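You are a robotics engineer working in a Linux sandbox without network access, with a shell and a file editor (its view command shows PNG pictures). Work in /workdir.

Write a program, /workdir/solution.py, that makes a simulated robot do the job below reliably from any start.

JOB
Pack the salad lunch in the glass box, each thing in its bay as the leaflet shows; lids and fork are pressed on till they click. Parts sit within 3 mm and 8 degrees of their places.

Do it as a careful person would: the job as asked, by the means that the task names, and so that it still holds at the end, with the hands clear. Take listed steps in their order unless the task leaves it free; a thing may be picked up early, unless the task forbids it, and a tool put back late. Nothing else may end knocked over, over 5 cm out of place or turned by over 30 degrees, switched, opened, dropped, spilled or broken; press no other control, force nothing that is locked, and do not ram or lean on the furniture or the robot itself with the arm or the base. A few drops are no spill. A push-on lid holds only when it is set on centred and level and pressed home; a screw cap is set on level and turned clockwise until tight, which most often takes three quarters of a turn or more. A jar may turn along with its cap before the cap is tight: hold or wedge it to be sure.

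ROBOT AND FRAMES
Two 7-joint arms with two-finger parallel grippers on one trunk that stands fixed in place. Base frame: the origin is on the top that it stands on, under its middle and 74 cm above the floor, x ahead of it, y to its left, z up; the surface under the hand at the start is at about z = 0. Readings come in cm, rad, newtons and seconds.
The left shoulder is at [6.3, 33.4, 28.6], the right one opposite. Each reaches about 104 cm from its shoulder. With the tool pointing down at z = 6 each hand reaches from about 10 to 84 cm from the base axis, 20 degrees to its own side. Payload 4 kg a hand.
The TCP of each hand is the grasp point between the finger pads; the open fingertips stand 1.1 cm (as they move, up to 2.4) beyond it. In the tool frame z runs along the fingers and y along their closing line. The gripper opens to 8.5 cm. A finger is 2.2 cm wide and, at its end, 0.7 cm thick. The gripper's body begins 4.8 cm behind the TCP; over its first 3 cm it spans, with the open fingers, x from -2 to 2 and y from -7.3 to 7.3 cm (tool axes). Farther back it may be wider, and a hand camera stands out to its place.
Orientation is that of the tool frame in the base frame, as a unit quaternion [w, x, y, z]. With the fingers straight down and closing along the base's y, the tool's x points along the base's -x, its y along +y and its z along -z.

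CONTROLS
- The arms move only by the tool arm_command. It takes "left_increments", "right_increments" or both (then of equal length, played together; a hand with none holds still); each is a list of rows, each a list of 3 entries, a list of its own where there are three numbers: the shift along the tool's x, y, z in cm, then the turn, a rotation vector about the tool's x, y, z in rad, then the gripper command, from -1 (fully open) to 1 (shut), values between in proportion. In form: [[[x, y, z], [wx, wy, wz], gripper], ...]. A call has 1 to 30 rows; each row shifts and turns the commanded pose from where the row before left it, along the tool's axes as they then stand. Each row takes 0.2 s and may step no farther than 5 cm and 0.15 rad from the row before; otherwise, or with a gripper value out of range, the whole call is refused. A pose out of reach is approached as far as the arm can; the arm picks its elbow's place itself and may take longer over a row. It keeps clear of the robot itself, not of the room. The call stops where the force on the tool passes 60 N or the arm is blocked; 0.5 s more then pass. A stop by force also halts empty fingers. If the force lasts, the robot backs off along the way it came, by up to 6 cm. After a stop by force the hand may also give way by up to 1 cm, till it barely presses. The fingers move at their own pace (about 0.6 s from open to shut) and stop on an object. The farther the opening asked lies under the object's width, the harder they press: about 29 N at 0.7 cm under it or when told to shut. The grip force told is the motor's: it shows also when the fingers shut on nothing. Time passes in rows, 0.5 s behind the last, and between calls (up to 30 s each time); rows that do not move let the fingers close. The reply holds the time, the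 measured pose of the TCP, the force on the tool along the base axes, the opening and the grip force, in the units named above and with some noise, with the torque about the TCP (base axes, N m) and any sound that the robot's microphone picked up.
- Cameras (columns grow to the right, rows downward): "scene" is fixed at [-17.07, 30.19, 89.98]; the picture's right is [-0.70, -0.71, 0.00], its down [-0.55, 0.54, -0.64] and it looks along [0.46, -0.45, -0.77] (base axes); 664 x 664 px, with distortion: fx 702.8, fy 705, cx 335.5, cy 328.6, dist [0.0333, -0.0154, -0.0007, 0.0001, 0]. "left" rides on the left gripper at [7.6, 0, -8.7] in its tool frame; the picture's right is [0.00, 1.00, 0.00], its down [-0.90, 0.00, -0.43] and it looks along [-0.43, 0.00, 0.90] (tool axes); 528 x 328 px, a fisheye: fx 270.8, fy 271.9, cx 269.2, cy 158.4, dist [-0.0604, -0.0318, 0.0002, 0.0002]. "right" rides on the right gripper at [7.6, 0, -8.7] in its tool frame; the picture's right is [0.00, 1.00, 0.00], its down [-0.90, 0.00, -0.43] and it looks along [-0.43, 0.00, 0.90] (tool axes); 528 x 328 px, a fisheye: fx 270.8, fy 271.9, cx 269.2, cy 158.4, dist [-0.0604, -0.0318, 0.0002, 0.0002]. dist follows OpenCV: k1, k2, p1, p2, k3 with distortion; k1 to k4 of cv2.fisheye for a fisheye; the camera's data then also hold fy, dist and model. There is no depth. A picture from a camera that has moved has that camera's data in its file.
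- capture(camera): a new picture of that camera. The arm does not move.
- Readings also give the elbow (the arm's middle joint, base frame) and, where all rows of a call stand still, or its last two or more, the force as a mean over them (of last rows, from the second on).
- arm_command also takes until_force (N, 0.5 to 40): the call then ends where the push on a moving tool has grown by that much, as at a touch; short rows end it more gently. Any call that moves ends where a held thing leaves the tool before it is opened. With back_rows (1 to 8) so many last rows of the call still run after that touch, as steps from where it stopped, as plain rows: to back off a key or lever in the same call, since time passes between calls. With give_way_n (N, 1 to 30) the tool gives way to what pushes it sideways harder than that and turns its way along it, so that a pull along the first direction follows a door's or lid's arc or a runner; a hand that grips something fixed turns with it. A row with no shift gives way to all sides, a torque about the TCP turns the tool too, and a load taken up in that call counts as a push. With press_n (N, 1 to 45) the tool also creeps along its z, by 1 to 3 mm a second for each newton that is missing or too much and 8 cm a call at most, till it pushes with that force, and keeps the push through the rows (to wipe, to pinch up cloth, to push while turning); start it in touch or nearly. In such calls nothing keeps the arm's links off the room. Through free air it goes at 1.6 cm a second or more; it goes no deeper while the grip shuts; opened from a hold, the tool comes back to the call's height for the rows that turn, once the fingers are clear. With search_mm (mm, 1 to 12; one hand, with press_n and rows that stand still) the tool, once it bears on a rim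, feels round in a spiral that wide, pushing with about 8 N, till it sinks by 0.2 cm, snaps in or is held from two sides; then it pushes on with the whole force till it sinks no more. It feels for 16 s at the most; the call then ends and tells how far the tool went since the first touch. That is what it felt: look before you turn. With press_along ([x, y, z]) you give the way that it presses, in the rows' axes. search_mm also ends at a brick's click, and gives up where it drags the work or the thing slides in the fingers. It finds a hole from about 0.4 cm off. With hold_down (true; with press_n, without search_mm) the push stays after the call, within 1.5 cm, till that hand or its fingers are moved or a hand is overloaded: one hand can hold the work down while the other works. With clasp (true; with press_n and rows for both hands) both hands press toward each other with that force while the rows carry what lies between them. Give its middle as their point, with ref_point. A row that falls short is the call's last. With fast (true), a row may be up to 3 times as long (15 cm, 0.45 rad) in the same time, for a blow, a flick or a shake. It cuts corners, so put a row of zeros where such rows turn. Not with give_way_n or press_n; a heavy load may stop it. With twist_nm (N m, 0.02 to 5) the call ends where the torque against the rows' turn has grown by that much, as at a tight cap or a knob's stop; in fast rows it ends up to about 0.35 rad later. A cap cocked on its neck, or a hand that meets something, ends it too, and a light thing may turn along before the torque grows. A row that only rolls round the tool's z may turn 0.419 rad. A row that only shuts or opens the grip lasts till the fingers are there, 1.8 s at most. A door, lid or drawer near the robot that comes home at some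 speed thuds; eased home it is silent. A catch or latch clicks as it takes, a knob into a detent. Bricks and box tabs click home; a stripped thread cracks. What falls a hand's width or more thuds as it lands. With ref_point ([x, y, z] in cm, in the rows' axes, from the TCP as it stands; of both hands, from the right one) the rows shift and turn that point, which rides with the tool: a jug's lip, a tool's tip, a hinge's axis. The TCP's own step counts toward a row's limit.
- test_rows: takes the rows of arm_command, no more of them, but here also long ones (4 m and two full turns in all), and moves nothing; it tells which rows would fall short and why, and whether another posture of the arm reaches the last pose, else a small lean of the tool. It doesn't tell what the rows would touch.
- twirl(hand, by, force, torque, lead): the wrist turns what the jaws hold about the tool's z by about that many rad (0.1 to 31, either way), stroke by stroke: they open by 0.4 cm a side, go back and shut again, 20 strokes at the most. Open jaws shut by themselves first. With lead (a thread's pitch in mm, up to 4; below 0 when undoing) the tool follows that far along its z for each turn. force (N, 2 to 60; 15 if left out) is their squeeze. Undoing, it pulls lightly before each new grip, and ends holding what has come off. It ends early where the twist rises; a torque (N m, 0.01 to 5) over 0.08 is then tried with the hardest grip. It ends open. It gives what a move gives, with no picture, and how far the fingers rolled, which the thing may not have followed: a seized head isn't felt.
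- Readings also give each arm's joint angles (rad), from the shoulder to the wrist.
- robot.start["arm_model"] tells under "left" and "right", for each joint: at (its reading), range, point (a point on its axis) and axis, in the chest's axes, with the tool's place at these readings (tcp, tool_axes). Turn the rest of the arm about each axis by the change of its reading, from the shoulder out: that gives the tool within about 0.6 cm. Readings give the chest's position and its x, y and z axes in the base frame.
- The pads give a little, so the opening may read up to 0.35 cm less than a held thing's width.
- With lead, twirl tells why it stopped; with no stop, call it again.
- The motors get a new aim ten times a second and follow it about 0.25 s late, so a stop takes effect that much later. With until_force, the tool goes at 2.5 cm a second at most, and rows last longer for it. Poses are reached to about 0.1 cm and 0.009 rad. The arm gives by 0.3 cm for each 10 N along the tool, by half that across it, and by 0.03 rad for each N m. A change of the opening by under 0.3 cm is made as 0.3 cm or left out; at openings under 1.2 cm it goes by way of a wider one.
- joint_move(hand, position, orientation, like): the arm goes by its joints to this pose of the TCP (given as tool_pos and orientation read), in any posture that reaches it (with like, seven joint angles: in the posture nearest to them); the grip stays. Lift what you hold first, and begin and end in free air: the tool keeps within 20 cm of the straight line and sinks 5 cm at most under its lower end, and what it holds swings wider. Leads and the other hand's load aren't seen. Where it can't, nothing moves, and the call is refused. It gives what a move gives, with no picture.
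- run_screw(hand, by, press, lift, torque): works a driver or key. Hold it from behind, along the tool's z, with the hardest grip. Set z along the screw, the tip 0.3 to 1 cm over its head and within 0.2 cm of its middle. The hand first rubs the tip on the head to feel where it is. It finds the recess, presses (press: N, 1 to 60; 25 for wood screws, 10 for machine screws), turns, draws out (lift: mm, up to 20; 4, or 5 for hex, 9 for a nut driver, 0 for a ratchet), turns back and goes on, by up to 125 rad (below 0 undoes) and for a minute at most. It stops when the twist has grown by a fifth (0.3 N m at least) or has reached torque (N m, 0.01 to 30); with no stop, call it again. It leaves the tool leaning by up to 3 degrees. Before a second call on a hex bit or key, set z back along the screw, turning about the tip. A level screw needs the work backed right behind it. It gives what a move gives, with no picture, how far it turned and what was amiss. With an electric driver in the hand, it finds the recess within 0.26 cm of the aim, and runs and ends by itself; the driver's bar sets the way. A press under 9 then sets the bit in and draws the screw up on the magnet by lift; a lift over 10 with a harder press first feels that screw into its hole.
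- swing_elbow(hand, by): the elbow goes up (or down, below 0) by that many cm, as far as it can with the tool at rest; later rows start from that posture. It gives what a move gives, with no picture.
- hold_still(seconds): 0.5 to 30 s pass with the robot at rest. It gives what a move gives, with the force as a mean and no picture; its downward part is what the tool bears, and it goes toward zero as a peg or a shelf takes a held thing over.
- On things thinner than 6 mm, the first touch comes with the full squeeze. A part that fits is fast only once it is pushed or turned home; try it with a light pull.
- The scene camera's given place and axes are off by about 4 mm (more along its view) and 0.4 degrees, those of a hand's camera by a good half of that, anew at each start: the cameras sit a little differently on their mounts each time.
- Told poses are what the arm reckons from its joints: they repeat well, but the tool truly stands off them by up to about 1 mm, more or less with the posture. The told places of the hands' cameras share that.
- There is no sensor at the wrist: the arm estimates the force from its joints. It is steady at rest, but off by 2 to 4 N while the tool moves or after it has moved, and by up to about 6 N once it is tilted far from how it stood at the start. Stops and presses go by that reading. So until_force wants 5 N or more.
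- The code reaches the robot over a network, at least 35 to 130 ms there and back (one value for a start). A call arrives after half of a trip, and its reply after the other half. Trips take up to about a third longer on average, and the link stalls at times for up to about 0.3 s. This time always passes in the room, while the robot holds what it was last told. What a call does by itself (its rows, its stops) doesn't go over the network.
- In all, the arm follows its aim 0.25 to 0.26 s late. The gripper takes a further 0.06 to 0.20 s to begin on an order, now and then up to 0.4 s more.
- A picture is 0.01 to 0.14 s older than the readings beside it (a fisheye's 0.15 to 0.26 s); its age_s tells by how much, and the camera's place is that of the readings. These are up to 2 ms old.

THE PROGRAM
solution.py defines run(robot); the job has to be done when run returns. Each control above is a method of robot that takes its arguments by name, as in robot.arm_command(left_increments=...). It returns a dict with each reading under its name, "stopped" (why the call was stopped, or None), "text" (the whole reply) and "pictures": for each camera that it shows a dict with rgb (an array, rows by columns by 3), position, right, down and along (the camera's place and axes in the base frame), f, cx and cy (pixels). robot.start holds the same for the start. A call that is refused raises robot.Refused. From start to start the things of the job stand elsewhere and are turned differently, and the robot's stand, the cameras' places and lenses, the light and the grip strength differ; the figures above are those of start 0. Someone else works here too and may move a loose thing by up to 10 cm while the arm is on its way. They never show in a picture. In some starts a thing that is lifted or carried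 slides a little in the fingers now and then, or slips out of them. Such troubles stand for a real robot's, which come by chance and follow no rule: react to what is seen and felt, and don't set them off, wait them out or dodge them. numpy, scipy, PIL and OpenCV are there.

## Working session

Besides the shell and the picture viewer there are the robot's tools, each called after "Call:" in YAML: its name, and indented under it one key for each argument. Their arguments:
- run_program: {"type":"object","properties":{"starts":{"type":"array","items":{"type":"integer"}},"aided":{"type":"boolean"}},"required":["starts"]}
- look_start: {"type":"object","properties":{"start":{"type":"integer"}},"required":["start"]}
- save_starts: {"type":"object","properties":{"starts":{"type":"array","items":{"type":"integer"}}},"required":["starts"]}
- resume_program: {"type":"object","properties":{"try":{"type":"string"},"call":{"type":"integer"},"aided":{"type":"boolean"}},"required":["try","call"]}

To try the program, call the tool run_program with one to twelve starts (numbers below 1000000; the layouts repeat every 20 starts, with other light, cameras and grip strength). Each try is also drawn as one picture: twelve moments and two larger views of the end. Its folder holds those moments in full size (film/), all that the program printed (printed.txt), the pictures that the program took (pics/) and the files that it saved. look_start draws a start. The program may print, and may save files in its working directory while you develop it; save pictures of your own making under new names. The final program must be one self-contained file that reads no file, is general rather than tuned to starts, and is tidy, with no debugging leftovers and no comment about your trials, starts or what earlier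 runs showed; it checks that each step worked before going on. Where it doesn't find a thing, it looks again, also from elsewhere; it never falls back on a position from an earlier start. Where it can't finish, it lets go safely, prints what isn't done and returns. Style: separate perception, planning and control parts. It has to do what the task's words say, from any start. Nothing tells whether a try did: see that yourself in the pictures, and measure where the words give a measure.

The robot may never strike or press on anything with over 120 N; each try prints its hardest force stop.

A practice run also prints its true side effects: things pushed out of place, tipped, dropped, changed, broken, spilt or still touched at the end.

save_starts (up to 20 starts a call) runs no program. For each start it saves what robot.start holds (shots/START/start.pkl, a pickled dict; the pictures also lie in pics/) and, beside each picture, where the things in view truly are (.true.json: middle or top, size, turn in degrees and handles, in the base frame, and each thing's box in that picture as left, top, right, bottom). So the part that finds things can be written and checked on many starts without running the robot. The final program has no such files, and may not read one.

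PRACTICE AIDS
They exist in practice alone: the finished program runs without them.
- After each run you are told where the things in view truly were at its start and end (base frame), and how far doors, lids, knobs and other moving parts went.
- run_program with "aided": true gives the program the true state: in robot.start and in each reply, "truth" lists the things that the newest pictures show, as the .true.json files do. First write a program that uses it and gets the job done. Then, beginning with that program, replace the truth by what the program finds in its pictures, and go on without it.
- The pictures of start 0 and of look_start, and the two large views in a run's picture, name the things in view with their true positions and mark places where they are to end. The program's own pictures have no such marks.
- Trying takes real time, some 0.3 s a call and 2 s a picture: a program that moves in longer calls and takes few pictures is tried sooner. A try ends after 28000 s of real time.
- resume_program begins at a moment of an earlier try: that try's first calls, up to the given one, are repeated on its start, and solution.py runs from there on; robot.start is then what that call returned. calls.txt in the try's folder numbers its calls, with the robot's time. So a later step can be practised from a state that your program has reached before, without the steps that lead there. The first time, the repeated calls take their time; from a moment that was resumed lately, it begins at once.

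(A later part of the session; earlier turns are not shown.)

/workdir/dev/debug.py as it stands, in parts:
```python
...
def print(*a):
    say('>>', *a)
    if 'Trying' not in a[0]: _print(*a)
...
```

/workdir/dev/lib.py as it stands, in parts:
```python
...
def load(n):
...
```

Call:
run_program:
  starts: [130,131,132,133,134,135,136,137,138,139,140,141]
  aided: false

```text
start 130: the program ran to its end; ended at 1098 s after 547 calls; force stops 0; side effects: none; picture: runs/046_start130/film.png
truly, at the start (base frame, cm): glass lunch box middle [32.4, 0.4, 3.2], turned 7.0 degrees; long divider middle [33.8, 38.5, 3.6], turned 0.0 degrees; short divider middle [33.9, 33.2, 3.6], turned 0.0 degrees; short divider middle [33.9, 27.9, 3.6], turned 0.0 degrees; lettuce chunk middle [40.2, 22.7, 3.1], turned -113.0 degrees; boiled egg half middle [26.4, 17.4, 2.3], turned 73.0 degrees; dressing pot middle [23.1, -16.0, 2.9], turned -90.0 degrees; bacon pot middle [43.0, -14.0, 2.9], turned 134.0 degrees; pot lid middle [15.3, -25.3, 0.6], turned -171.0 degrees; pot lid middle [23.1, -39.6, 1.8], turned -90.0 degrees; lunch box lid middle [38.2, -37.7, 2.6], turned -84.0 degrees; travel fork middle [23.0, 24.7, 1.7], turned 177.0 degrees; lunch leaflet middle [59.2, 4.0, 13.3], turned -93.0 degrees; prep board middle [31.9, -28.0, 0.6], turned -90.0 degrees; prep board middle [31.9, 28.0, 1.1], turned -90.0 degrees
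truly, at the end (base frame, cm): glass lunch box middle [32.4, 0.4, 3.2], turned 7.0 degrees; long divider middle [32.4, 0.4, 3.1], turned -83.0 degrees; boiled egg half middle [36.7, 4.1, 1.8], turned -174.0 degrees; bacon pot middle [27.3, 2.9, 2.4], turned 71.0 degrees; pot lid middle [27.3, 2.9, 3.9], turned 63.0 degrees; lunch box lid middle [32.4, 0.4, 7.1], turned 7.0 degrees; travel fork middle [32.4, 0.4, 8.2], turned -173.0 degrees
Trying again, since the egg has moved.
Trying again, since the egg is not where it was.
Trying again, since the arm stopped: stopped (right hand): the held thing left the tool; the commanded pose is now the measured one.
The lunch is packed.

start 131: the program ran to its end; ended at 1227 s after 588 calls; force stops 0; side effects: none; picture: runs/046_start131/film.png
truly, at the start (base frame, cm): glass lunch box middle [32.8, 11.0, 3.2], turned 13.0 degrees; long divider middle [33.9, 48.5, 3.6], turned 0.0 degrees; short divider middle [33.9, 43.2, 3.6], turned 0.0 degrees; short divider middle [33.9, 37.9, 3.6], turned 0.0 degrees; lettuce chunk middle [45.1, 31.7, 2.7], turned 164.0 degrees; boiled egg half middle [29.9, 32.2, 2.3], turned 163.0 degrees; dressing pot middle [23.1, -6.0, 2.9], turned -90.0 degrees; bacon pot middle [33.1, 0.4, 2.1], turned -27.0 degrees; pot lid middle [15.4, -20.5, 0.6], turned 102.0 degrees; pot lid middle [23.1, -29.6, 1.8], turned -90.0 degrees; lunch box lid middle [43.5, -23.1, 2.6], turned -158.0 degrees; travel fork middle [22.8, 47.5, 1.7], turned -78.0 degrees; lunch leaflet middle [60.0, 11.6, 13.3], turned -89.0 degrees; prep board middle [31.9, 38.0, 1.1], turned -90.0 degrees; prep board middle [31.9, -18.0, 0.6], turned -90.0 degrees
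truly, at the end (base frame, cm): glass lunch box middle [32.8, 11.0, 3.2], turned 13.0 degrees; short divider middle [28.1, 9.9, 3.1], turned 14.0 degrees; lettuce chunk middle [38.3, 9.0, 2.6], turned -167.0 degrees; lunch box lid middle [32.8, 11.0, 7.1], turned 13.0 degrees; travel fork middle [32.8, 11.0, 8.2], turned -167.0 degrees; prep board middle [31.9, 38.0, 1.1], turned -90.0 degrees
Trying again, since the arm stopped: stopped in row 4 (left hand): the held thing left the tool; the commanded pose is now the measured one.
The lunch is packed.

start 132: the program ran to its end; ended at 1291 s after 601 calls; force stops 0; side effects: none; picture: runs/046_start132/film.png
truly, at the start (base frame, cm): glass lunch box middle [22.8, 12.9, 3.2], turned -178.0 degrees; long divider middle [34.8, 47.7, 3.6], turned -2.0 degrees; short divider middle [34.6, 42.4, 3.6], turned -2.0 degrees; short divider middle [34.4, 37.1, 3.6], turned -2.0 degrees; lettuce chunk middle [43.0, 25.7, 3.1], turned 42.0 degrees; boiled egg half middle [24.8, 27.1, 2.3], turned -99.0 degrees; dressing pot middle [40.8, -1.2, 2.3], turned -20.0 degrees; bacon pot middle [22.7, -13.6, 2.9], turned -90.0 degrees; pot lid middle [7.6, -21.6, 0.6], turned 157.0 degrees; pot lid middle [22.8, -29.7, 1.8], turned -90.0 degrees; lunch box lid middle [38.1, -19.3, 2.6], turned 88.0 degrees; travel fork middle [24.2, 42.4, 1.7], turned -90.0 degrees; prep board middle [32.4, 37.3, 1.1], turned -92.0 degrees; prep board middle [31.5, -18.0, 0.6], turned -90.0 degrees; lunch leaflet middle [60.0, 12.7, 13.3], turned -90.0 degrees
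truly, at the end (base frame, cm): glass lunch box middle [22.8, 12.9, 3.2], turned -178.0 degrees; long divider middle [22.8, 12.9, 3.1], turned -88.0 degrees; boiled egg half middle [27.4, 16.3, 1.8], turned -178.0 degrees; dressing pot middle [18.1, 9.4, 2.4], turned -106.0 degrees; pot lid middle [18.1, 9.4, 4.0], turned 69.0 degrees; lunch box lid middle [22.8, 12.9, 7.1], turned -178.0 degrees; travel fork middle [22.8, 12.9, 8.2], turned -178.0 degrees; prep board middle [32.4, 37.3, 1.1], turned -92.0 degrees
Trying again, since the arm stopped: stopped (left hand): the held thing left the tool; the commanded pose is now the measured one.
Trying again, since the dressing pot has moved.
Trying again, since the dressing pot is not where it was.
The lunch is packed.

start 133: the program ran to its end; ended at 1007 s after 497 calls; force stops 0; side effects: none; picture: runs/046_start133/film.png
truly, at the start (base frame, cm): glass lunch box middle [26.0, -4.4, 3.2], turned 0.0 degrees; long divider middle [28.2, 40.7, 3.6], turned 11.0 degrees; short divider middle [29.2, 35.5, 3.6], turned 11.0 degrees; short divider middle [30.2, 30.3, 3.6], turned 11.0 degrees; lettuce chunk middle [38.6, 20.7, 3.1], turned -51.0 degrees; boiled egg half middle [27.2, 25.4, 2.3], turned 15.0 degrees; dressing pot middle [19.7, -17.8, 2.9], turned -76.0 degrees; bacon pot middle [17.9, -24.5, 2.9], turned -89.0 degrees; pot lid middle [18.0, -32.4, 1.8], turned -89.0 degrees; pot lid middle [18.1, -40.6, 1.8], turned -89.0 degrees; lunch box lid middle [31.5, -28.8, 2.6], turned -89.0 degrees; travel fork middle [19.0, 33.1, 1.7], turned -77.0 degrees; lunch leaflet middle [54.2, 2.4, 13.3], turned -89.0 degrees; prep board middle [26.7, -28.9, 0.6], turned -89.0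 degrees
truly, at the end (base frame, cm): glass lunch box middle [26.0, -4.4, 3.2], turned 0.0 degrees; short divider middle [21.1, -4.3, 3.1], turned 0.0 degrees; lettuce chunk middle [21.3, -1.1, 2.6], turned 0.0 degrees; boiled egg half middle [21.3, -7.6, 1.8], turned -1.0 degrees; lunch box lid middle [26.0, -4.4, 7.1], turned 180.0 degrees; travel fork middle [26.0, -4.4, 8.2], turned 0.0 degrees
The lunch is packed.

start 134: the program ran to its end; ended at 1276 s after 589 calls; force stops 0; side effects: none; picture: runs/046_start134/film.png
truly, at the start (base frame, cm): glass lunch box middle [30.4, 4.5, 3.2], turned 1.0 degrees; long divider middle [28.9, 43.5, 3.6], turned 0.0 degrees; short divider middle [28.9, 38.2, 3.6], turned 0.0 degrees; short divider middle [28.9, 32.9, 3.6], turned 0.0 degrees; lettuce chunk middle [31.7, 19.9, 3.1], turned 124.0 degrees; boiled egg half middle [21.7, 24.6, 2.3], turned -15.0 degrees; dressing pot middle [25.2, -4.9, 2.1], turned 9.0 degrees; bacon pot middle [18.1, -18.5, 2.9], turned -90.0 degrees; pot lid middle [-0.4, -22.3, 0.6], turned 90.0 degrees; pot lid middle [19.0, -29.0, 1.8], turned 157.0 degrees; lunch box lid middle [31.7, -23.0, 2.6], turned -90.0 degrees; travel fork middle [18.5, 37.8, 1.7], turned -88.0 degrees; lunch leaflet middle [53.4, 7.6, 13.3], turned -88.0 degrees; prep board middle [26.9, 33.0, 1.1], turned -90.0 degrees; prep board middle [26.9, -23.0, 0.6], turned -90.0 degrees
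truly, at the end (base frame, cm): glass lunch box middle [30.4, 4.5, 3.2], turned 1.0 degrees; short divider middle [25.5, 4.4, 3.1], turned 1.0 degrees; lunch box lid middle [30.4, 4.5, 7.1], turned 1.0 degrees; travel fork middle [30.4, 4.5, 8.2], turned -179.0 degrees; prep board middle [26.9, 33.0, 1.1], turned -90.0 degrees
The lunch is packed.

start 135: the program ran to its end; ended at 974 s after 488 calls; force stops 0; side effects: none; picture: runs/046_start135/film.png
truly, at the start (base frame, cm): glass lunch box middle [29.0, 11.1, 3.2], turned -98.0 degrees; long divider middle [34.4, 49.4, 3.6], turned -3.0 degrees; short divider middle [34.1, 44.1, 3.6], turned -3.0 degrees; short divider middle [33.8, 38.8, 3.6], turned -3.0 degrees; lettuce chunk middle [30.3, 28.6, 3.1], turned -114.0 degrees; boiled egg half middle [22.8, 31.7, 2.3], turned -105.0 degrees; dressing pot middle [23.1, -6.0, 2.9], turned -90.0 degrees; bacon pot middle [23.1, -13.5, 2.9], turned -90.0 degrees; pot lid middle [15.3, -21.8, 0.6], turned -124.0 degrees; pot lid middle [25.0, -29.7, 1.8], turned -135.0 degrees; lunch box lid middle [36.7, -18.0, 2.6], turned -90.0 degrees; travel fork middle [23.7, 44.3, 1.7], turned -91.0 degrees; lunch leaflet middle [57.7, 17.6, 13.3], turned -85.0 degrees; prep board middle [31.8, 39.0, 1.1], turned -93.0 degrees; prep board middle [31.9, -18.0, 0.6], turned -90.0 degrees
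truly, at the end (base frame, cm): glass lunch box middle [29.0, 11.1, 3.2], turned -98.0 degrees; long divider middle [29.0, 11.1, 3.1], turned -8.0 degrees; short divider middle [28.4, 6.3, 3.1], turned -97.0 degrees; bacon pot middle [25.3, 6.7, 2.4], turned 95.0 degrees; lunch box lid middle [29.0, 11.1, 7.1], turned -97.0 degrees; travel fork middle [29.0, 11.1, 8.2], turned -97.0 degrees; prep board middle [31.8, 39.0, 1.1], turned -93.0 degrees
The lunch is packed.

start 136: the program ran to its end; ended at 1121 s after 544 calls; force stops 0; side effects: none; picture: runs/046_start136/film.png
truly, at the start (base frame, cm): glass lunch box middle [23.9, 3.2, 3.2], turned 9.0 degrees; long divider middle [29.9, 43.0, 3.6], turned -8.0 degrees; short divider middle [29.1, 37.8, 3.6], turned -8.0 degrees; short divider middle [28.3, 32.5, 3.6], turned -8.0 degrees; lettuce chunk middle [28.5, 20.6, 3.1], turned 113.0 degrees; boiled egg half middle [18.5, 20.8, 2.3], turned -122.0 degrees; dressing pot middle [26.5, -9.9, 2.9], turned -134.0 degrees; bacon pot middle [34.8, -14.3, 2.9], turned -9.0 degrees; pot lid middle [8.2, -23.6, 0.6], turned -149.0 degrees; pot lid middle [18.1, -34.6, 1.8], turned -90.0 degrees; lunch box lid middle [32.1, -33.1, 2.6], turned -100.0 degrees; travel fork middle [18.7, 38.9, 1.7], turned -96.0 degrees; lunch leaflet middle [53.2, 12.2, 13.3], turned -92.0 degrees; prep board middle [26.3, 32.9, 1.1], turned -98.0 degrees; prep board middle [26.9, -23.0, 0.6], turned -90.0 degrees
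truly, at the end (base frame, cm): glass lunch box middle [23.9, 3.2, 3.2], turned 9.0 degrees; long divider middle [23.9, 3.2, 3.1], turned -81.0 degrees; short divider middle [19.1, 2.4, 3.1], turned 9.0 degrees; lettuce chunk middle [29.1, 0.7, 2.6], turned -171.0 degrees; dressing pot middle [19.6, -0.7, 2.4], turned -19.0 degrees; pot lid middle [19.6, -0.7, 3.9], turned -154.0 degrees; lunch box lid middle [23.9, 3.2, 7.1], turned 10.0 degrees; travel fork middle [23.9, 3.2, 8.2], turned -170.0 degrees; prep board middle [26.3, 32.9, 1.1], turned -98.0 degrees
Trying again, since a move was refused: it found no way there; nothing moved.
The lunch is packed.

start 137: the program ran to its end; ended at 1050 s after 497 calls; force stops 0; side effects: none; picture: runs/046_start137/film.png
truly, at the start (base frame, cm): glass lunch box middle [27.7, 9.9, 3.2], turned -86.0 degrees; long divider middle [36.7, 49.2, 3.6], turned -10.0 degrees; short divider middle [35.7, 44.0, 3.6], turned -10.0 degrees; short divider middle [34.8, 38.8, 3.6], turned -10.0 degrees; lettuce chunk middle [44.9, 34.6, 2.8], turned -1.0 degrees; boiled egg half middle [31.3, 27.3, 2.3], turned 38.0 degrees; dressing pot middle [22.6, -5.0, 2.9], turned 115.0 degrees; bacon pot middle [43.2, -8.6, 2.9], turned 131.0 degrees; pot lid middle [19.6, -17.1, 1.8], turned -50.0 degrees; pot lid middle [23.1, -29.6, 1.8], turned -90.0 degrees; lunch box lid middle [40.4, -24.9, 2.5], turned 100.0 degrees; travel fork middle [25.4, 45.4, 1.7], turned -98.0 degrees; prep board middle [32.8, 39.2, 1.1], turned -100.0 degrees; prep board middle [31.9, -18.0, 0.6], turned -90.0 degrees; lunch leaflet middle [58.9, 9.7, 13.3], turned -92.0 degrees
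truly, at the end (base frame, cm): glass lunch box middle [27.7, 9.9, 3.2], turned -86.0 degrees; long divider middle [27.7, 9.9, 3.1], turned 4.0 degrees; bacon pot middle [24.8, 4.9, 2.4], turned -31.0 degrees; lunch box lid middle [27.7, 9.9, 7.1], turned -86.0 degrees; travel fork middle [27.7, 9.9, 8.2], turned -86.0 degrees; prep board middle [32.8, 39.2, 1.1], turned -100.0 degrees
The lunch is packed.

start 138: the program ran to its end; ended at 1095 s after 528 calls; force stops 0; side effects: none; picture: runs/046_start138/film.png
truly, at the start (base frame, cm): glass lunch box middle [25.3, 4.9, 3.2], turned -142.0 degrees; long divider middle [33.9, 43.5, 3.6], turned 0.0 degrees; short divider middle [33.9, 38.2, 3.6], turned 0.0 degrees; short divider middle [33.9, 32.9, 3.6], turned 0.0 degrees; lettuce chunk middle [45.1, 28.8, 2.7], turned -154.0 degrees; boiled egg half middle [29.4, 27.9, 2.3], turned -170.0 degrees; dressing pot middle [23.1, -11.0, 2.9], turned -90.0 degrees; bacon pot middle [24.4, -17.6, 2.9], turned 72.0 degrees; pot lid middle [18.4, -27.3, 1.4], turned 74.0 degrees; pot lid middle [23.1, -34.6, 1.8], turned -90.0 degrees; lunch box lid middle [42.0, -28.8, 2.6], turned 42.0 degrees; travel fork middle [22.5, 40.7, 1.7], turned -92.0 degrees; lunch leaflet middle [60.5, 12.2, 13.3], turned -90.0 degrees; prep board middle [31.9, -23.0, 0.6], turned -90.0 degrees; prep board middle [31.9, 33.0, 1.1], turned -90.0 degrees
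truly, at the end (base frame, cm): glass lunch box middle [25.3, 4.9, 3.2], turned -142.0 degrees; short divider middle [21.4, 1.9, 3.1], turned -142.0 degrees; dressing pot middle [23.3, -0.5, 2.4], turned -12.0 degrees; lunch box lid middle [25.3, 4.9, 7.1], turned 38.0 degrees; travel fork middle [25.3, 4.9, 8.2], turned -143.0 degrees; prep board middle [31.9, 33.0, 1.1], turned -90.0 degrees
The lunch is packed.

start 139: the program ran to its end; ended at 1095 s after 518 calls; force stops 0; side effects: none; picture: runs/046_start139/film.png
truly, at the start (base frame, cm): glass lunch box middle [26.8, 2.2, 3.2], turned 179.0 degrees; long divider middle [33.9, 43.5, 3.6], turned 0.0 degrees; short divider middle [33.9, 38.2, 3.6], turned 0.0 degrees; short divider middle [33.9, 32.9, 3.6], turned 0.0 degrees; lettuce chunk middle [37.8, 20.8, 3.1], turned 125.0 degrees; boiled egg half middle [29.0, 17.1, 1.3], turned 10.0 degrees; dressing pot middle [23.1, -11.0, 2.9], turned -90.0 degrees; bacon pot middle [24.7, -18.2, 2.9], turned -14.0 degrees; pot lid middle [20.7, -26.6, 1.8], turned -90.0 degrees; pot lid middle [23.1, -34.6, 1.8], turned -90.0 degrees; lunch box lid middle [42.8, -30.9, 2.5], turned -54.0 degrees; travel fork middle [23.3, 43.7, 1.7], turned -106.0 degrees; lunch leaflet middle [58.1, 16.8, 13.3], turned -88.0 degrees; prep board middle [31.9, -23.0, 0.6], turned -90.0 degrees; prep board middle [31.9, 33.0, 1.1], turned -90.0 degrees
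truly, at the end (base frame, cm): glass lunch box middle [26.8, 2.2, 3.2], turned 179.0 degrees; short divider middle [22.0, 2.2, 3.1], turned -1.0 degrees; boiled egg half middle [21.9, -1.0, 1.8], turned -1.0 degrees; bacon pot middle [31.7, -1.1, 2.4], turned -98.0 degrees; pot lid middle [31.7, -1.1, 3.9], turned 143.0 degrees; lunch box lid middle [26.8, 2.2, 7.1], turned 179.0 degrees; travel fork middle [26.8, 2.2, 8.2], turned -1.0 degrees; prep board middle [31.9, 33.0, 1.1], turned -90.0 degrees
The lunch is packed.

start 140: the program ran to its end; ended at 1225 s after 611 calls; force stops 0; side effects: none; picture: runs/046_start140/film.png
truly, at the start (base frame, cm): glass lunch box middle [29.4, -9.6, 3.2], turned 170.0 degrees; long divider middle [34.8, 28.0, 3.6], turned 1.0 degrees; short divider middle [34.9, 22.7, 3.6], turned 1.0 degrees; short divider middle [34.9, 17.4, 3.6], turned 1.0 degrees; lettuce chunk middle [37.0, 7.8, 3.1], turned 16.0 degrees; boiled egg half middle [29.4, 4.4, 2.3], turned 101.0 degrees; dressing pot middle [22.6, -25.6, 2.9], turned -91.0 degrees; bacon pot middle [22.5, -33.1, 2.9], turned -91.0 degrees; pot lid middle [19.9, -41.8, 1.8], turned -26.0 degrees; pot lid middle [29.9, -32.5, 1.8], turned 86.0 degrees; lunch box lid middle [38.6, -48.5, 2.6], turned -147.0 degrees; travel fork middle [24.5, 22.2, 1.7], turned -87.0 degrees; lunch leaflet middle [58.3, -11.8, 13.3], turned -89.0 degrees; prep board middle [31.3, -37.7, 0.6], turned -91.0 degrees; prep board middle [32.9, 17.5, 1.1], turned -89.0 degrees
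truly, at the end (base frame, cm): glass lunch box middle [29.5, -9.6, 3.2], turned 170.0 degrees; long divider middle [29.5, -9.6, 3.1], turned 79.0 degrees; short divider middle [24.7, -8.8, 3.1], turned -11.0 degrees; lettuce chunk middle [25.3, -5.7, 2.6], turned -10.0 degrees; boiled egg half middle [24.2, -11.9, 1.8], turned -11.0 degrees; dressing pot middle [34.9, -7.4, 2.4], turned -31.0 degrees; lunch box lid middle [29.5, -9.6, 7.1], turned 170.0 degrees; travel fork middle [29.5, -9.6, 8.2], turned -11.0 degrees; prep board middle [31.3, -37.7, 0.6], turned -91.0 degrees
Trying again, since the lettuce has moved.
Trying again, since the arm stopped: stopped (right hand): the held thing left the tool; the commanded pose is now the measured one.
The lunch is packed.

start 141: the program ran to its end; ended at 1058 s after 498 calls; force stops 0; side effects: none; picture: runs/046_start141/film.png
truly, at the start (base frame, cm): glass lunch box middle [28.2, -1.8, 3.2], turned -170.0 degrees; long divider middle [37.0, 38.9, 3.6], turned -8.0 degrees; short divider middle [36.2, 33.7, 3.6], turned -8.0 degrees; short divider middle [35.5, 28.4, 3.6], turned -8.0 degrees; lettuce chunk middle [44.8, 16.7, 2.8], turned -15.0 degrees; boiled egg half middle [23.1, 18.2, 2.3], turned -51.0 degrees; dressing pot middle [23.1, -16.0, 2.9], turned -90.0 degrees; bacon pot middle [23.1, -23.5, 2.9], turned -90.0 degrees; pot lid middle [13.6, -25.0, 0.6], turned 154.0 degrees; pot lid middle [24.2, -31.2, 1.8], turned 83.0 degrees; lunch box lid middle [40.8, -33.8, 2.6], turned 27.0 degrees; travel fork middle [25.9, 34.7, 1.7], turned -96.0 degrees; lunch leaflet middle [60.5, 2.5, 13.3], turned -89.0 degrees; prep board middle [31.9, -28.0, 0.6], turned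 -90.0 degrees; prep board middle [33.5, 28.8, 1.1], turned -98.0 degrees
truly, at the end (base frame, cm): glass lunch box middle [28.2, -1.8, 3.2], turned -170.0 degrees; long divider middle [28.2, -1.8, 3.1], turned -80.0 degrees; short divider middle [23.4, -2.6, 3.1], turned 10.0 degrees; short divider middle [33.0, -1.0, 3.1], turned 10.0 degrees; boiled egg half middle [32.4, 2.2, 1.8], turned -170.0 degrees; dressing pot middle [24.1, -5.8, 2.4], turned -4.0 degrees; pot lid middle [24.1, -5.8, 3.9], turned 3.0 degrees; lunch box lid middle [28.2, -1.8, 7.1], turned -170.0 degrees; travel fork middle [28.2, -1.8, 8.2], turned -170.0 degrees
The lunch is packed.
```

```bash
cd /workdir/runs; ls 046_start130 046_start130/film; ls 046_start130/pics | wc -l; cat > /tmp/endchk.py <<'EOF'
import math
E={130:((32.4,0.4,7),[('egg',36.7,4.1),('bacon',27.3,2.9)]),
131:((32.8,11.0,13),[('short',28.1,9.9),('lettuce',38.3,9.0)]),
132:((22.8,12.9,-178),[('egg',27.4,16.3),('dress',18.1,9.4)]),
133:((26.0,-4.4,0),[('short',21.1,-4.3),('lettuce',21.3,-1.1),('egg',21.3,-7.6)]),
134:((30.4,4.5,1),[('short',25.5,4.4)]),
135:((29.0,11.1,-98),[('short',28.4,6.3),('bacon',25.3,6.7)]),
136:((23.9,3.2,9),[('short',19.1,2.4),('lettuce',29.1,0.7),('dress',19.6,-0.7)]),
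137:((27.7,9.9,-86),[('bacon',24.8,4.9)]),
138:((25.3,4.9,-142),[('short',21.4,1.9),('dress',23.3,-0.5)]),
139:((26.8,2.2,179),[('short',22.0,2.2),('egg',21.9,-1.0),('bacon',31.7,-1.1)]),
140:((29.5,-9.6,170),[('short',24.7,-8.8),('lettuce',25.3,-5.7),('egg',24.2,-11.9),('dress',34.9,-7.4)]),
141:((28.2,-1.8,-170),[('short',23.4,-2.6),('short',33.0,-1.0),('egg',32.4,2.2),('dress',24.1,-5.8)])}
for s,((x,y,a),L) in E.items():
    c,n=math.cos(math.radians(a)),math.sin(math.radians(a)); o=[]
    for k,u,v in L:
        p,q=c*(u-x)+n*(v-y),-n*(u-x)+c*(v-y)
        r=(4.87,0) if k=='short' else (4.83,3.18)
        o.append(f"{k} ({p:+.1f},{q:+.1f}) off {math.hypot(abs(p)-r[0],abs(q)-r[1]):.2f}")
    print(s,'; '.join(o))
EOF
python3 /tmp/endchk.py
```

```text
046_start130:
calls.txt
film
film.png
pics
printed.txt
solution.py

046_start130/film:
00_0s.png
01_45s.png
02_71s.png
03_109s.png
04_197s.png
05_280s.png
06_349s.png
07_483s.png
08_666s.png
09_874s.png
10_975s.png
11_1098s.png
200
130 egg (+4.7,+3.1) off 0.12; bacon (-4.8,+3.1) off 0.11
131 short (-4.8,-0.0) off 0.05; lettuce (+4.9,-3.2) off 0.08
132 egg (-4.7,-3.2) off 0.13; dress (+4.8,+3.3) off 0.15
133 short (-4.9,+0.1) off 0.10; lettuce (-4.7,+3.3) off 0.18; egg (-4.7,-3.2) off 0.13
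134 short (-4.9,-0.0) off 0.03
135 short (+4.8,+0.1) off 0.08; bacon (+4.9,-3.1) off 0.14
136 short (-4.9,-0.0) off 0.04; lettuce (+4.7,-3.3) off 0.13; dress (-4.9,-3.2) off 0.03
137 bacon (+4.8,-3.2) off 0.08
138 short (+4.9,-0.0) off 0.06; dress (+4.9,+3.0) off 0.17
139 short (+4.8,+0.1) off 0.11; egg (+4.8,+3.3) off 0.11; bacon (-5.0,+3.2) off 0.13
140 short (+4.9,+0.0) off 0.05; lettuce (+4.8,-3.1) off 0.07; egg (+4.8,+3.2) off 0.01; dress (-4.9,-3.1) off 0.13
141 short (+4.9,-0.0) off 0.05; short (-4.9,+0.0) off 0.05; egg (-4.8,-3.2) off 0.03; dress (+4.7,+3.2) off 0.11
```

View /workdir/runs/046_start130/film.png

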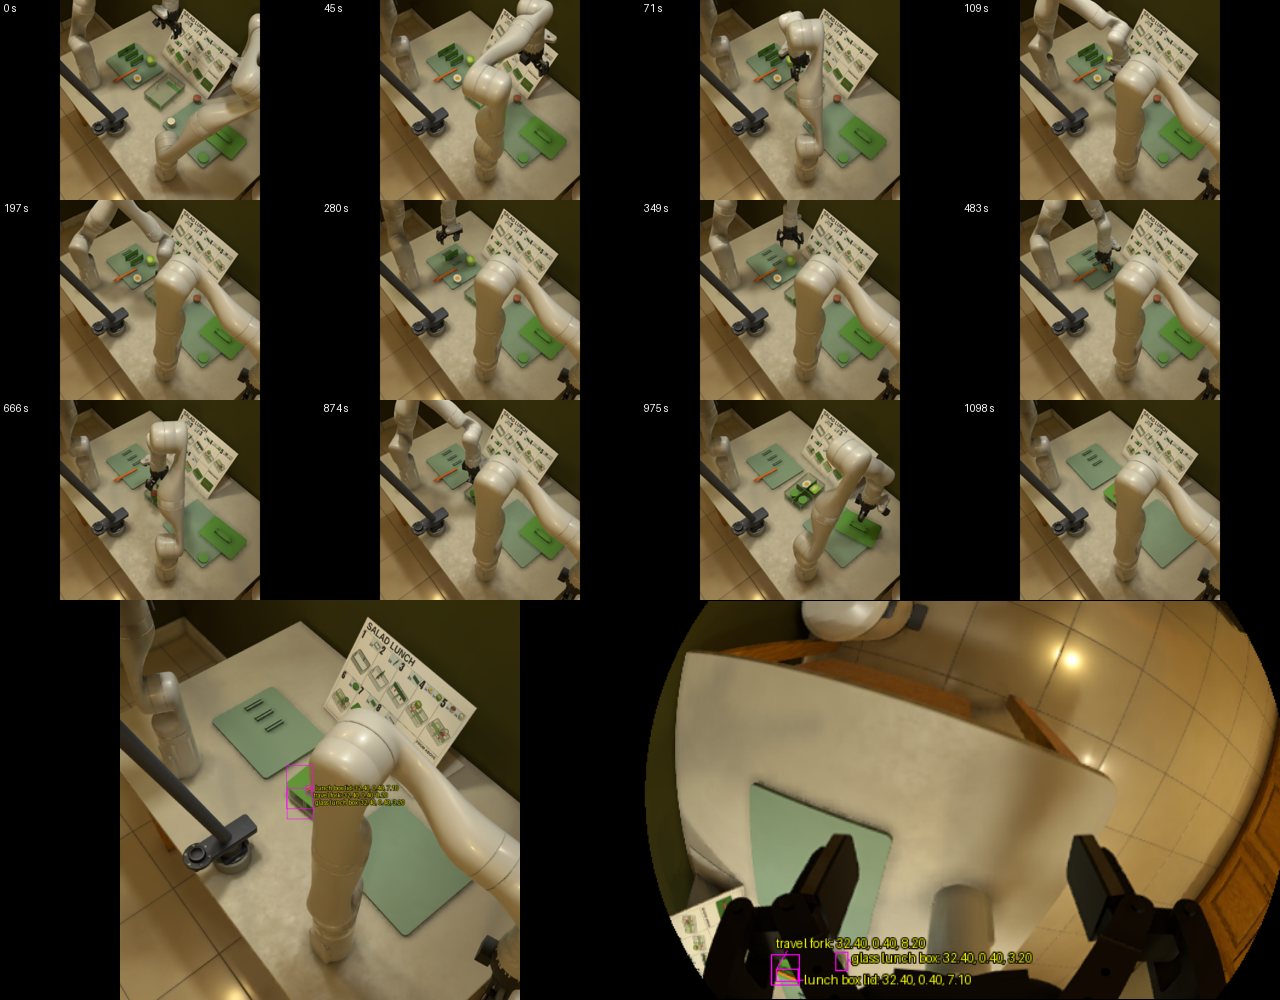

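```bash
cd /workdir/runs; tail -12 046_start130/calls.txt | cut -c1-200; grep -c -i click 046_start13*/calls.txt 046_start14*/calls.txt; ls 046_start130/pics | tail -6; cat 046_start130/pics/$(ls 046_start130/pics | grep json | tail -1); ls /workdir/dev
```

```text
536 1074.8 s arm_command
537 1076.3 s arm_command
538 1077.9 s arm_command
539 1079.5 s arm_command
540 1080.8 s joint_move
541 1081.9 s hold_still
542 1082.0 s capture
543 1087.8 s joint_move
544 1088.9 s hold_still
545 1089.0 s capture
546 1093.6 s joint_move
547 1097.8 s joint_move
046_start130/calls.txt:0
046_start131/calls.txt:0
046_start132/calls.txt:0
046_start133/calls.txt:0
046_start134/calls.txt:0
046_start135/calls.txt:0
046_start136/calls.txt:0
046_start137/calls.txt:0
046_start138/calls.txt:0
046_start139/calls.txt:0
046_start140/calls.txt:0
046_start141/calls.txt:0
582_right.json
582_right.png
594_right.json
594_right.png
598_right.json
598_right.png
{"position": [33.63, -5.63, 32.33], "right": [-0.9852, -0.1718, 0.002], "down": [-0.1581, 0.9112, 0.3804], "along": [-0.0671, 0.3744, -0.9248], "f": 270.8, "cx": 269.2, "cy": 158.4, "fy": 271.9, "dist": [-0.0604, -0.0318, 0.0002, 0.0002], "model": "fisheye", "age_s": 0.229}ba0.py
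base.py
base2.py
bj.py
bj2.py
bj3.py
build.sh
cal0L.npy
cal0L5.npy
collect.py
data
debug.py
dr.py
e1.py
e2.py
e3.py
e4.py
e5.py
e6.py
e7.py
ed.py
fin.py
fin2.py
fin3.py
g.py
inj.sh
inject.py
jb.py
last.py
leaf.py
lib.py
lying.py
m1.py
mk.sh
mont.py
moves.py
panels.pkl
par.sh
parts
r.sh
sh2.py
shp.py
slips.py
t1.py
t10.py
t11.py
t12.py
t13.py
t14.py
t15.py
t16.py
t17.py
t18.py
t2.py
t20.py
t21.py
t22.py
t23.py
t24.py
t25.py
t26.py
t27.py
t28.py
t29.py
t3.py
t30.py
t31.py
t32.py
t33.py
t34.py
t35.py
t36.py
t37.py
t38.py
t4.py
t5.py
t6.py
t7.py
t8.py
t9.py
unused.py
up.py
vl.py
x1.py
x2.py
```

```bash
cd /workdir/dev; cat last.py; echo -----; cat fin3.py; echo ----; cat vl.py; cat r.sh
```

```text
from vl import *
ims=[];lab=[]
for a in sys.argv[1:]:
    run,n,k=a.split(':'); kind=eval(k)
    for m in (int(n)-1,int(n)):
        v=vload(run,m); th=min((t for t in v.W.known() if t.kind is kind and not t.packed),key=lambda t:np.linalg.norm(v.project(t.middle)-v.centre))
        ims.append(draw(v,kind,th.pose,r=110,size=310,gain=150/np.median(v.rgb[100:250,150:400]))); lab.append(f'{run}:{m}')
mont(ims,4,labels=lab)
-----
from vl import *
rows={}
for pat in sys.argv[1:]:
  for run in sorted(glob.glob('/workdir/runs/'+pat+'_*')):
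    W=World(); seen={}; tru={}; prev=None
    for f in sorted(glob.glob(run+'/v*.pkl')):
        d=pickle.load(open(f,'rb')); T=d['truth']; b=[t for t in T if t['name']=='glass lunch box']
        ib=W.things.index(W.box); Bp=d['things'][ib][0]
        if not b or Bp is None: continue
        B=tpose(b[0])
        if B[:3,0]@Bp[:3,0]<0: B=B@level(0,0,0,math.pi)
        for t,(p,k) in zip(W.things,d['things']):
            if t.kind in SOFT+POTS and k:
                ref=next(s for s in LEAFLET_STEPS if s.kind is t.kind).pose[:2,3]
                tt=[x for x in T if KIND.get(x['name']) is t.kind]
                if t.kind not in seen: seen[t.kind]=transform(inverse(Bp),transform(p,t.kind.middle))[:2]-ref
                if tt: tru.setdefault(t.kind,[]).append(transform(inverse(B),tt[0]['centre'])[:2]-ref)
    for k in seen:
        if k in tru: rows.setdefault(k.name,[]).append(np.r_[seen[k],tru[k][0],tru[k][-1]])
for n,r in rows.items():
    r=np.array(r); rms=lambda a: np.sqrt((a**2).sum(1).mean()).round(3)
    print(n,len(r),'seen',rms(r[:,:2]),'true first',rms(r[:,2:4]),'true last',rms(r[:,4:]),'seen-true',rms(r[:,:2]-r[:,2:4]),'mean',(r[:,:2]-r[:,2:4]).mean(0).round(3),'drift',rms(r[:,4:]-r[:,2:4]),'corr',np.corrcoef(r[:,:2].ravel(),r[:,2:4].ravel())[0,1].round(2), 'mean true',r[:,4:].mean(0).round(3))
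----
from lib import *
NAME={v:k for k,v in KIND.items()}
def vload(run,n):
    d=pickle.load(open(f'/workdir/runs/{run}/v{n:03d}.pkl','rb')); pic=dict(d['pic']); pic['rgb']=cv2.imdecode(pic['rgb'],1)
    cam=Camera(); cam.offset=d['offset']; cam.white=d['white']
    v=View(pic,cam,d['tool'],d['opening'],[Cover(s,None) for s in arm_solids(d['side'],d['joints'])[:4]]); v.d=d; v.n=n; v.side=d['side']
    W=World()
    for t,(p,k) in zip(W.things,d['things']): t.pose=p; t.packed=k
    v.W=W; v.thing=None if d['holding'] is None else W.things[d['holding']]
    return v
def truth_of(v,kind,near):
    ts=[t for t in v.d['truth'] if t['name']==NAME.get(kind)]
    return min(ts,key=lambda t:np.linalg.norm(near-t['centre'])) if ts else None
#!/bin/bash
cd /workdir/dev; PYTHONPATH=/workdir/dev:$PYTHONPATH OMP_NUM_THREADS=1 python3 "$@"
```

```bash
cd /workdir/dev; cat > openbox.py <<'EOF'
import sys,glob,json,math,re,numpy as np,cv2
# usage: openbox.py RUN out.png start:x,y,yaw ...
def proj(j,P):
    R=np.array([j['right'],j['down'],j['along']]); L=(np.asarray(P,float)-j['position'])@R.T
    K=np.array([[j['f'],0,j['cx']],[0,j['fy'],j['cy']],[0,0,1]])
    if L[:,2].min()<3: return None
    return cv2.fisheye.projectPoints(L[:,None],np.zeros(3),np.zeros(3),K,np.array(j['dist']))[0][:,0]
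tiles=[]
for a in sys.argv[3:]:
    s,v=a.split(':'); x,y,yaw=map(float,v.split(',')); c,n=math.cos(math.radians(yaw)),math.sin(math.radians(yaw))
    W=lambda p:np.c_[x+c*p[:,0]-n*p[:,1],y+n*p[:,0]+c*p[:,1],p[:,2]]
    fs=sorted(glob.glob(f'/workdir/runs/{sys.argv[1]}_start{s}/pics/*.json'),key=lambda f:int(f.split('/')[-1].split('_')[0]))
    op=cl=None
    for f in fs:
        j=json.load(open(f))
        if j.get('model')!='fisheye': continue
        d=np.array(j['position'])-(x,y,4)
        if np.linalg.norm(d)>42 or d[2]/np.linalg.norm(d)<0.8: continue
        px=proj(j,W(np.array([[0,0,4.],[4.83,3.18,2.9],[-4.83,-3.18,2.9]])))
        if px is None or not(120<px[0,0]<410 and 60<px[0,1]<230): continue
        im=cv2.imread(f[:-4]+'png'); cl=(im,px[0],f,j)
        for p in px[1:]:
            if 3<p[0]<524 and 3<p[1]<324:
                b,g,r=im[int(p[1])-2:int(p[1])+3,int(p[0])-2:int(p[0])+3].reshape(-1,3).mean(0)
                if r>1.08*g and r>1.5*b and g>0.6*r and r>70: op=cl
    for t in (op,cl):
        im,p,f,j=t; im=cv2.convertScaleAbs(im,alpha=min(2.2,120/np.median(im[60:230,120:410])))
        k=1.0; M=np.array([[k,0,150-k*p[0]],[0,k,125-k*p[1]]]); im=cv2.warpAffine(im,M,(300,250))
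        cv2.putText(im,s+' '+f.split('/')[-1][:-5],(3,14),0,0.5,(255,0,255),1); tiles.append(im)
while len(tiles)%6: tiles.append(tiles[0]*0)
cv2.imwrite(sys.argv[2],np.vstack([np.hstack(tiles[i:i+6]) for i in range(0,len(tiles),6)]))
EOF
python3 openbox.py 046 /tmp/ob.png 130:32.4,0.4,7 131:32.8,11,13 132:22.8,12.9,-178 133:26,-4.4,0 134:30.4,4.5,1 135:29,11.1,-98 136:23.9,3.2,9 137:27.7,9.9,-86 138:25.3,4.9,-142 139:26.8,2.2,179 140:29.5,-9.6,170 141:28.2,-1.8,-170
```

```text
(no output)
```

View /tmp/ob.png

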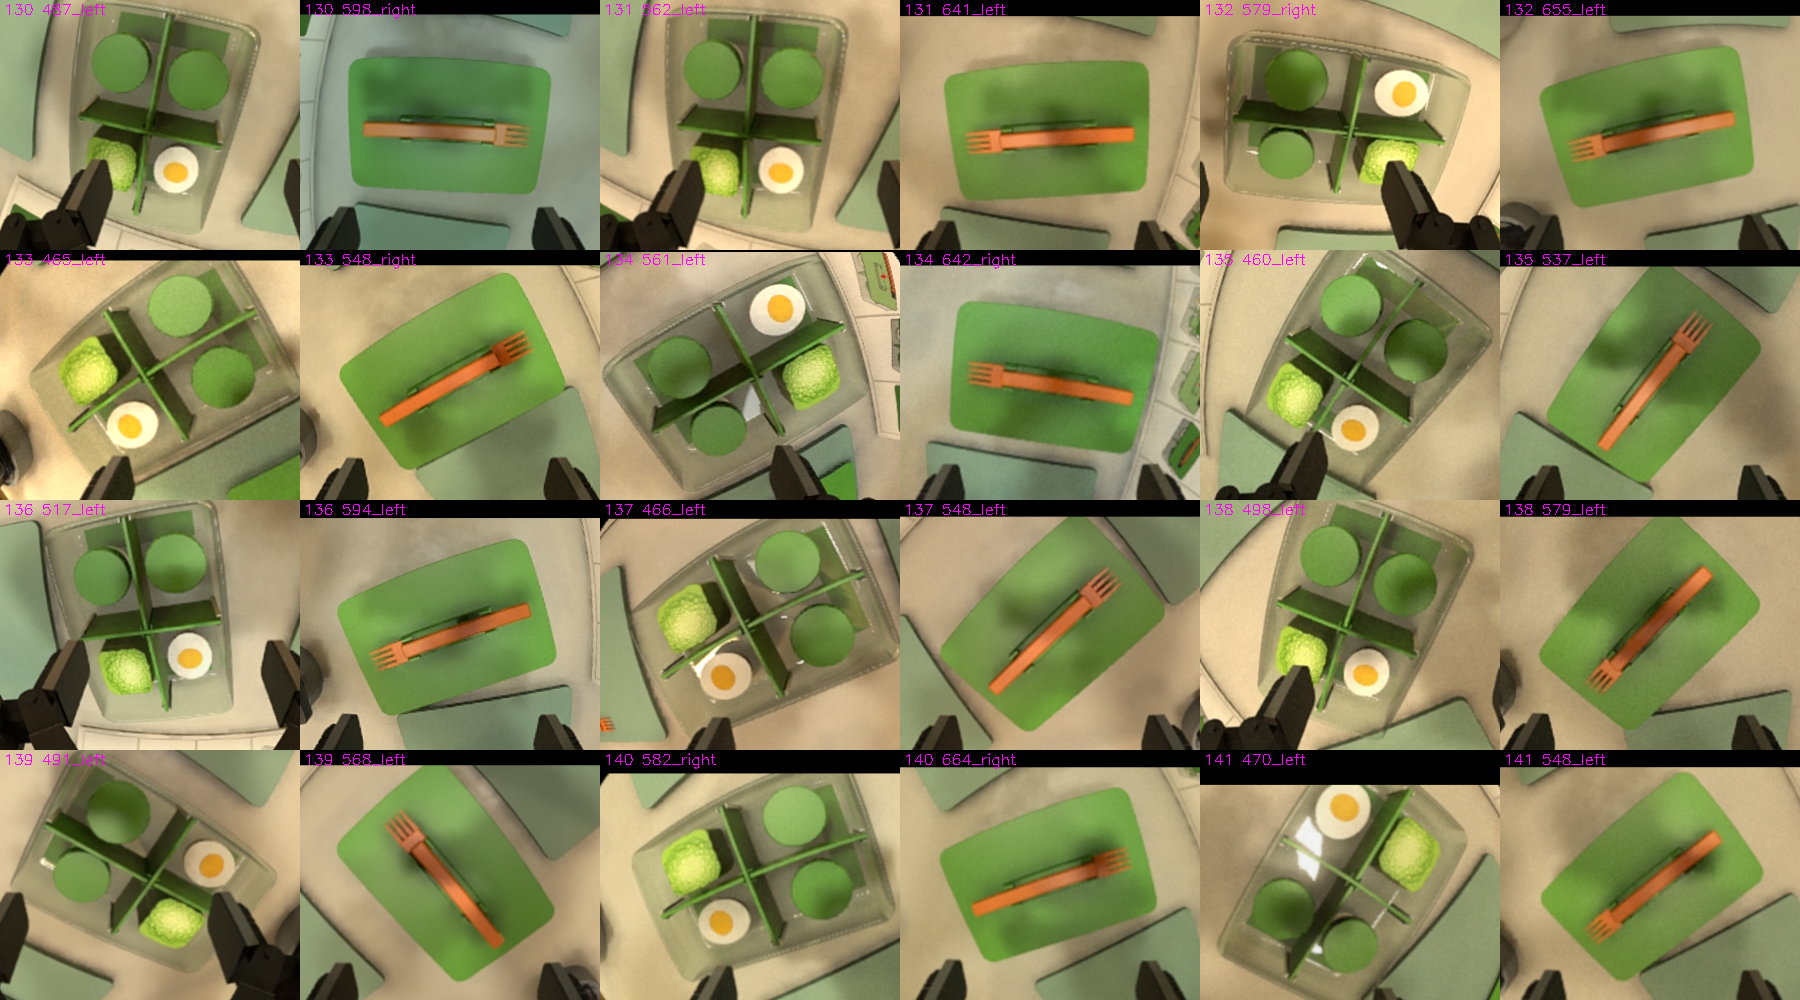

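Call:
look_start:
  start: 130

```text
time: 0.0
left_tool_pos: [44.4, 12.01, 30.8]
left_orientation: [0.0, -0.001, 1.0, 0.0]
left_force: [0.0, 0.0, 0.0]
left_ft_torque: [0.0, 0.0, 0.0]
left_opening: 8.51
left_gripper_force: 0.0
left_joint angles: [0.127, 0.367, -0.539, 1.459, 0.188, 1.368, 2.466]
left_elbow: [20.71, 31.82, 68.01]
right_tool_pos: [51.35, -29.64, 28.1]
right_orientation: [0.001, 0.0, 1.0, -0.001]
right_force: [0.0, 0.0, 0.0]
right_ft_torque: [0.0, 0.0, 0.0]
right_opening: 8.51
right_gripper_force: 0.1
right_joint angles: [-0.56, 0.583, -1.075, 1.459, 0.517, 1.401, 2.611]
right_elbow: [24.8, -45.78, 64.0]
chest position: [-0.01, 0.01, 28.58]
chest axes: [[1.0, 0.0, 0.0], [0.0, 1.0, 0.0], [0.0, 0.0, 1.0]]
pictures: runs/047_start130/pics/000_scene.png, runs/047_start130/pics/000_right.png, runs/047_start130/pics/000_left.png
```

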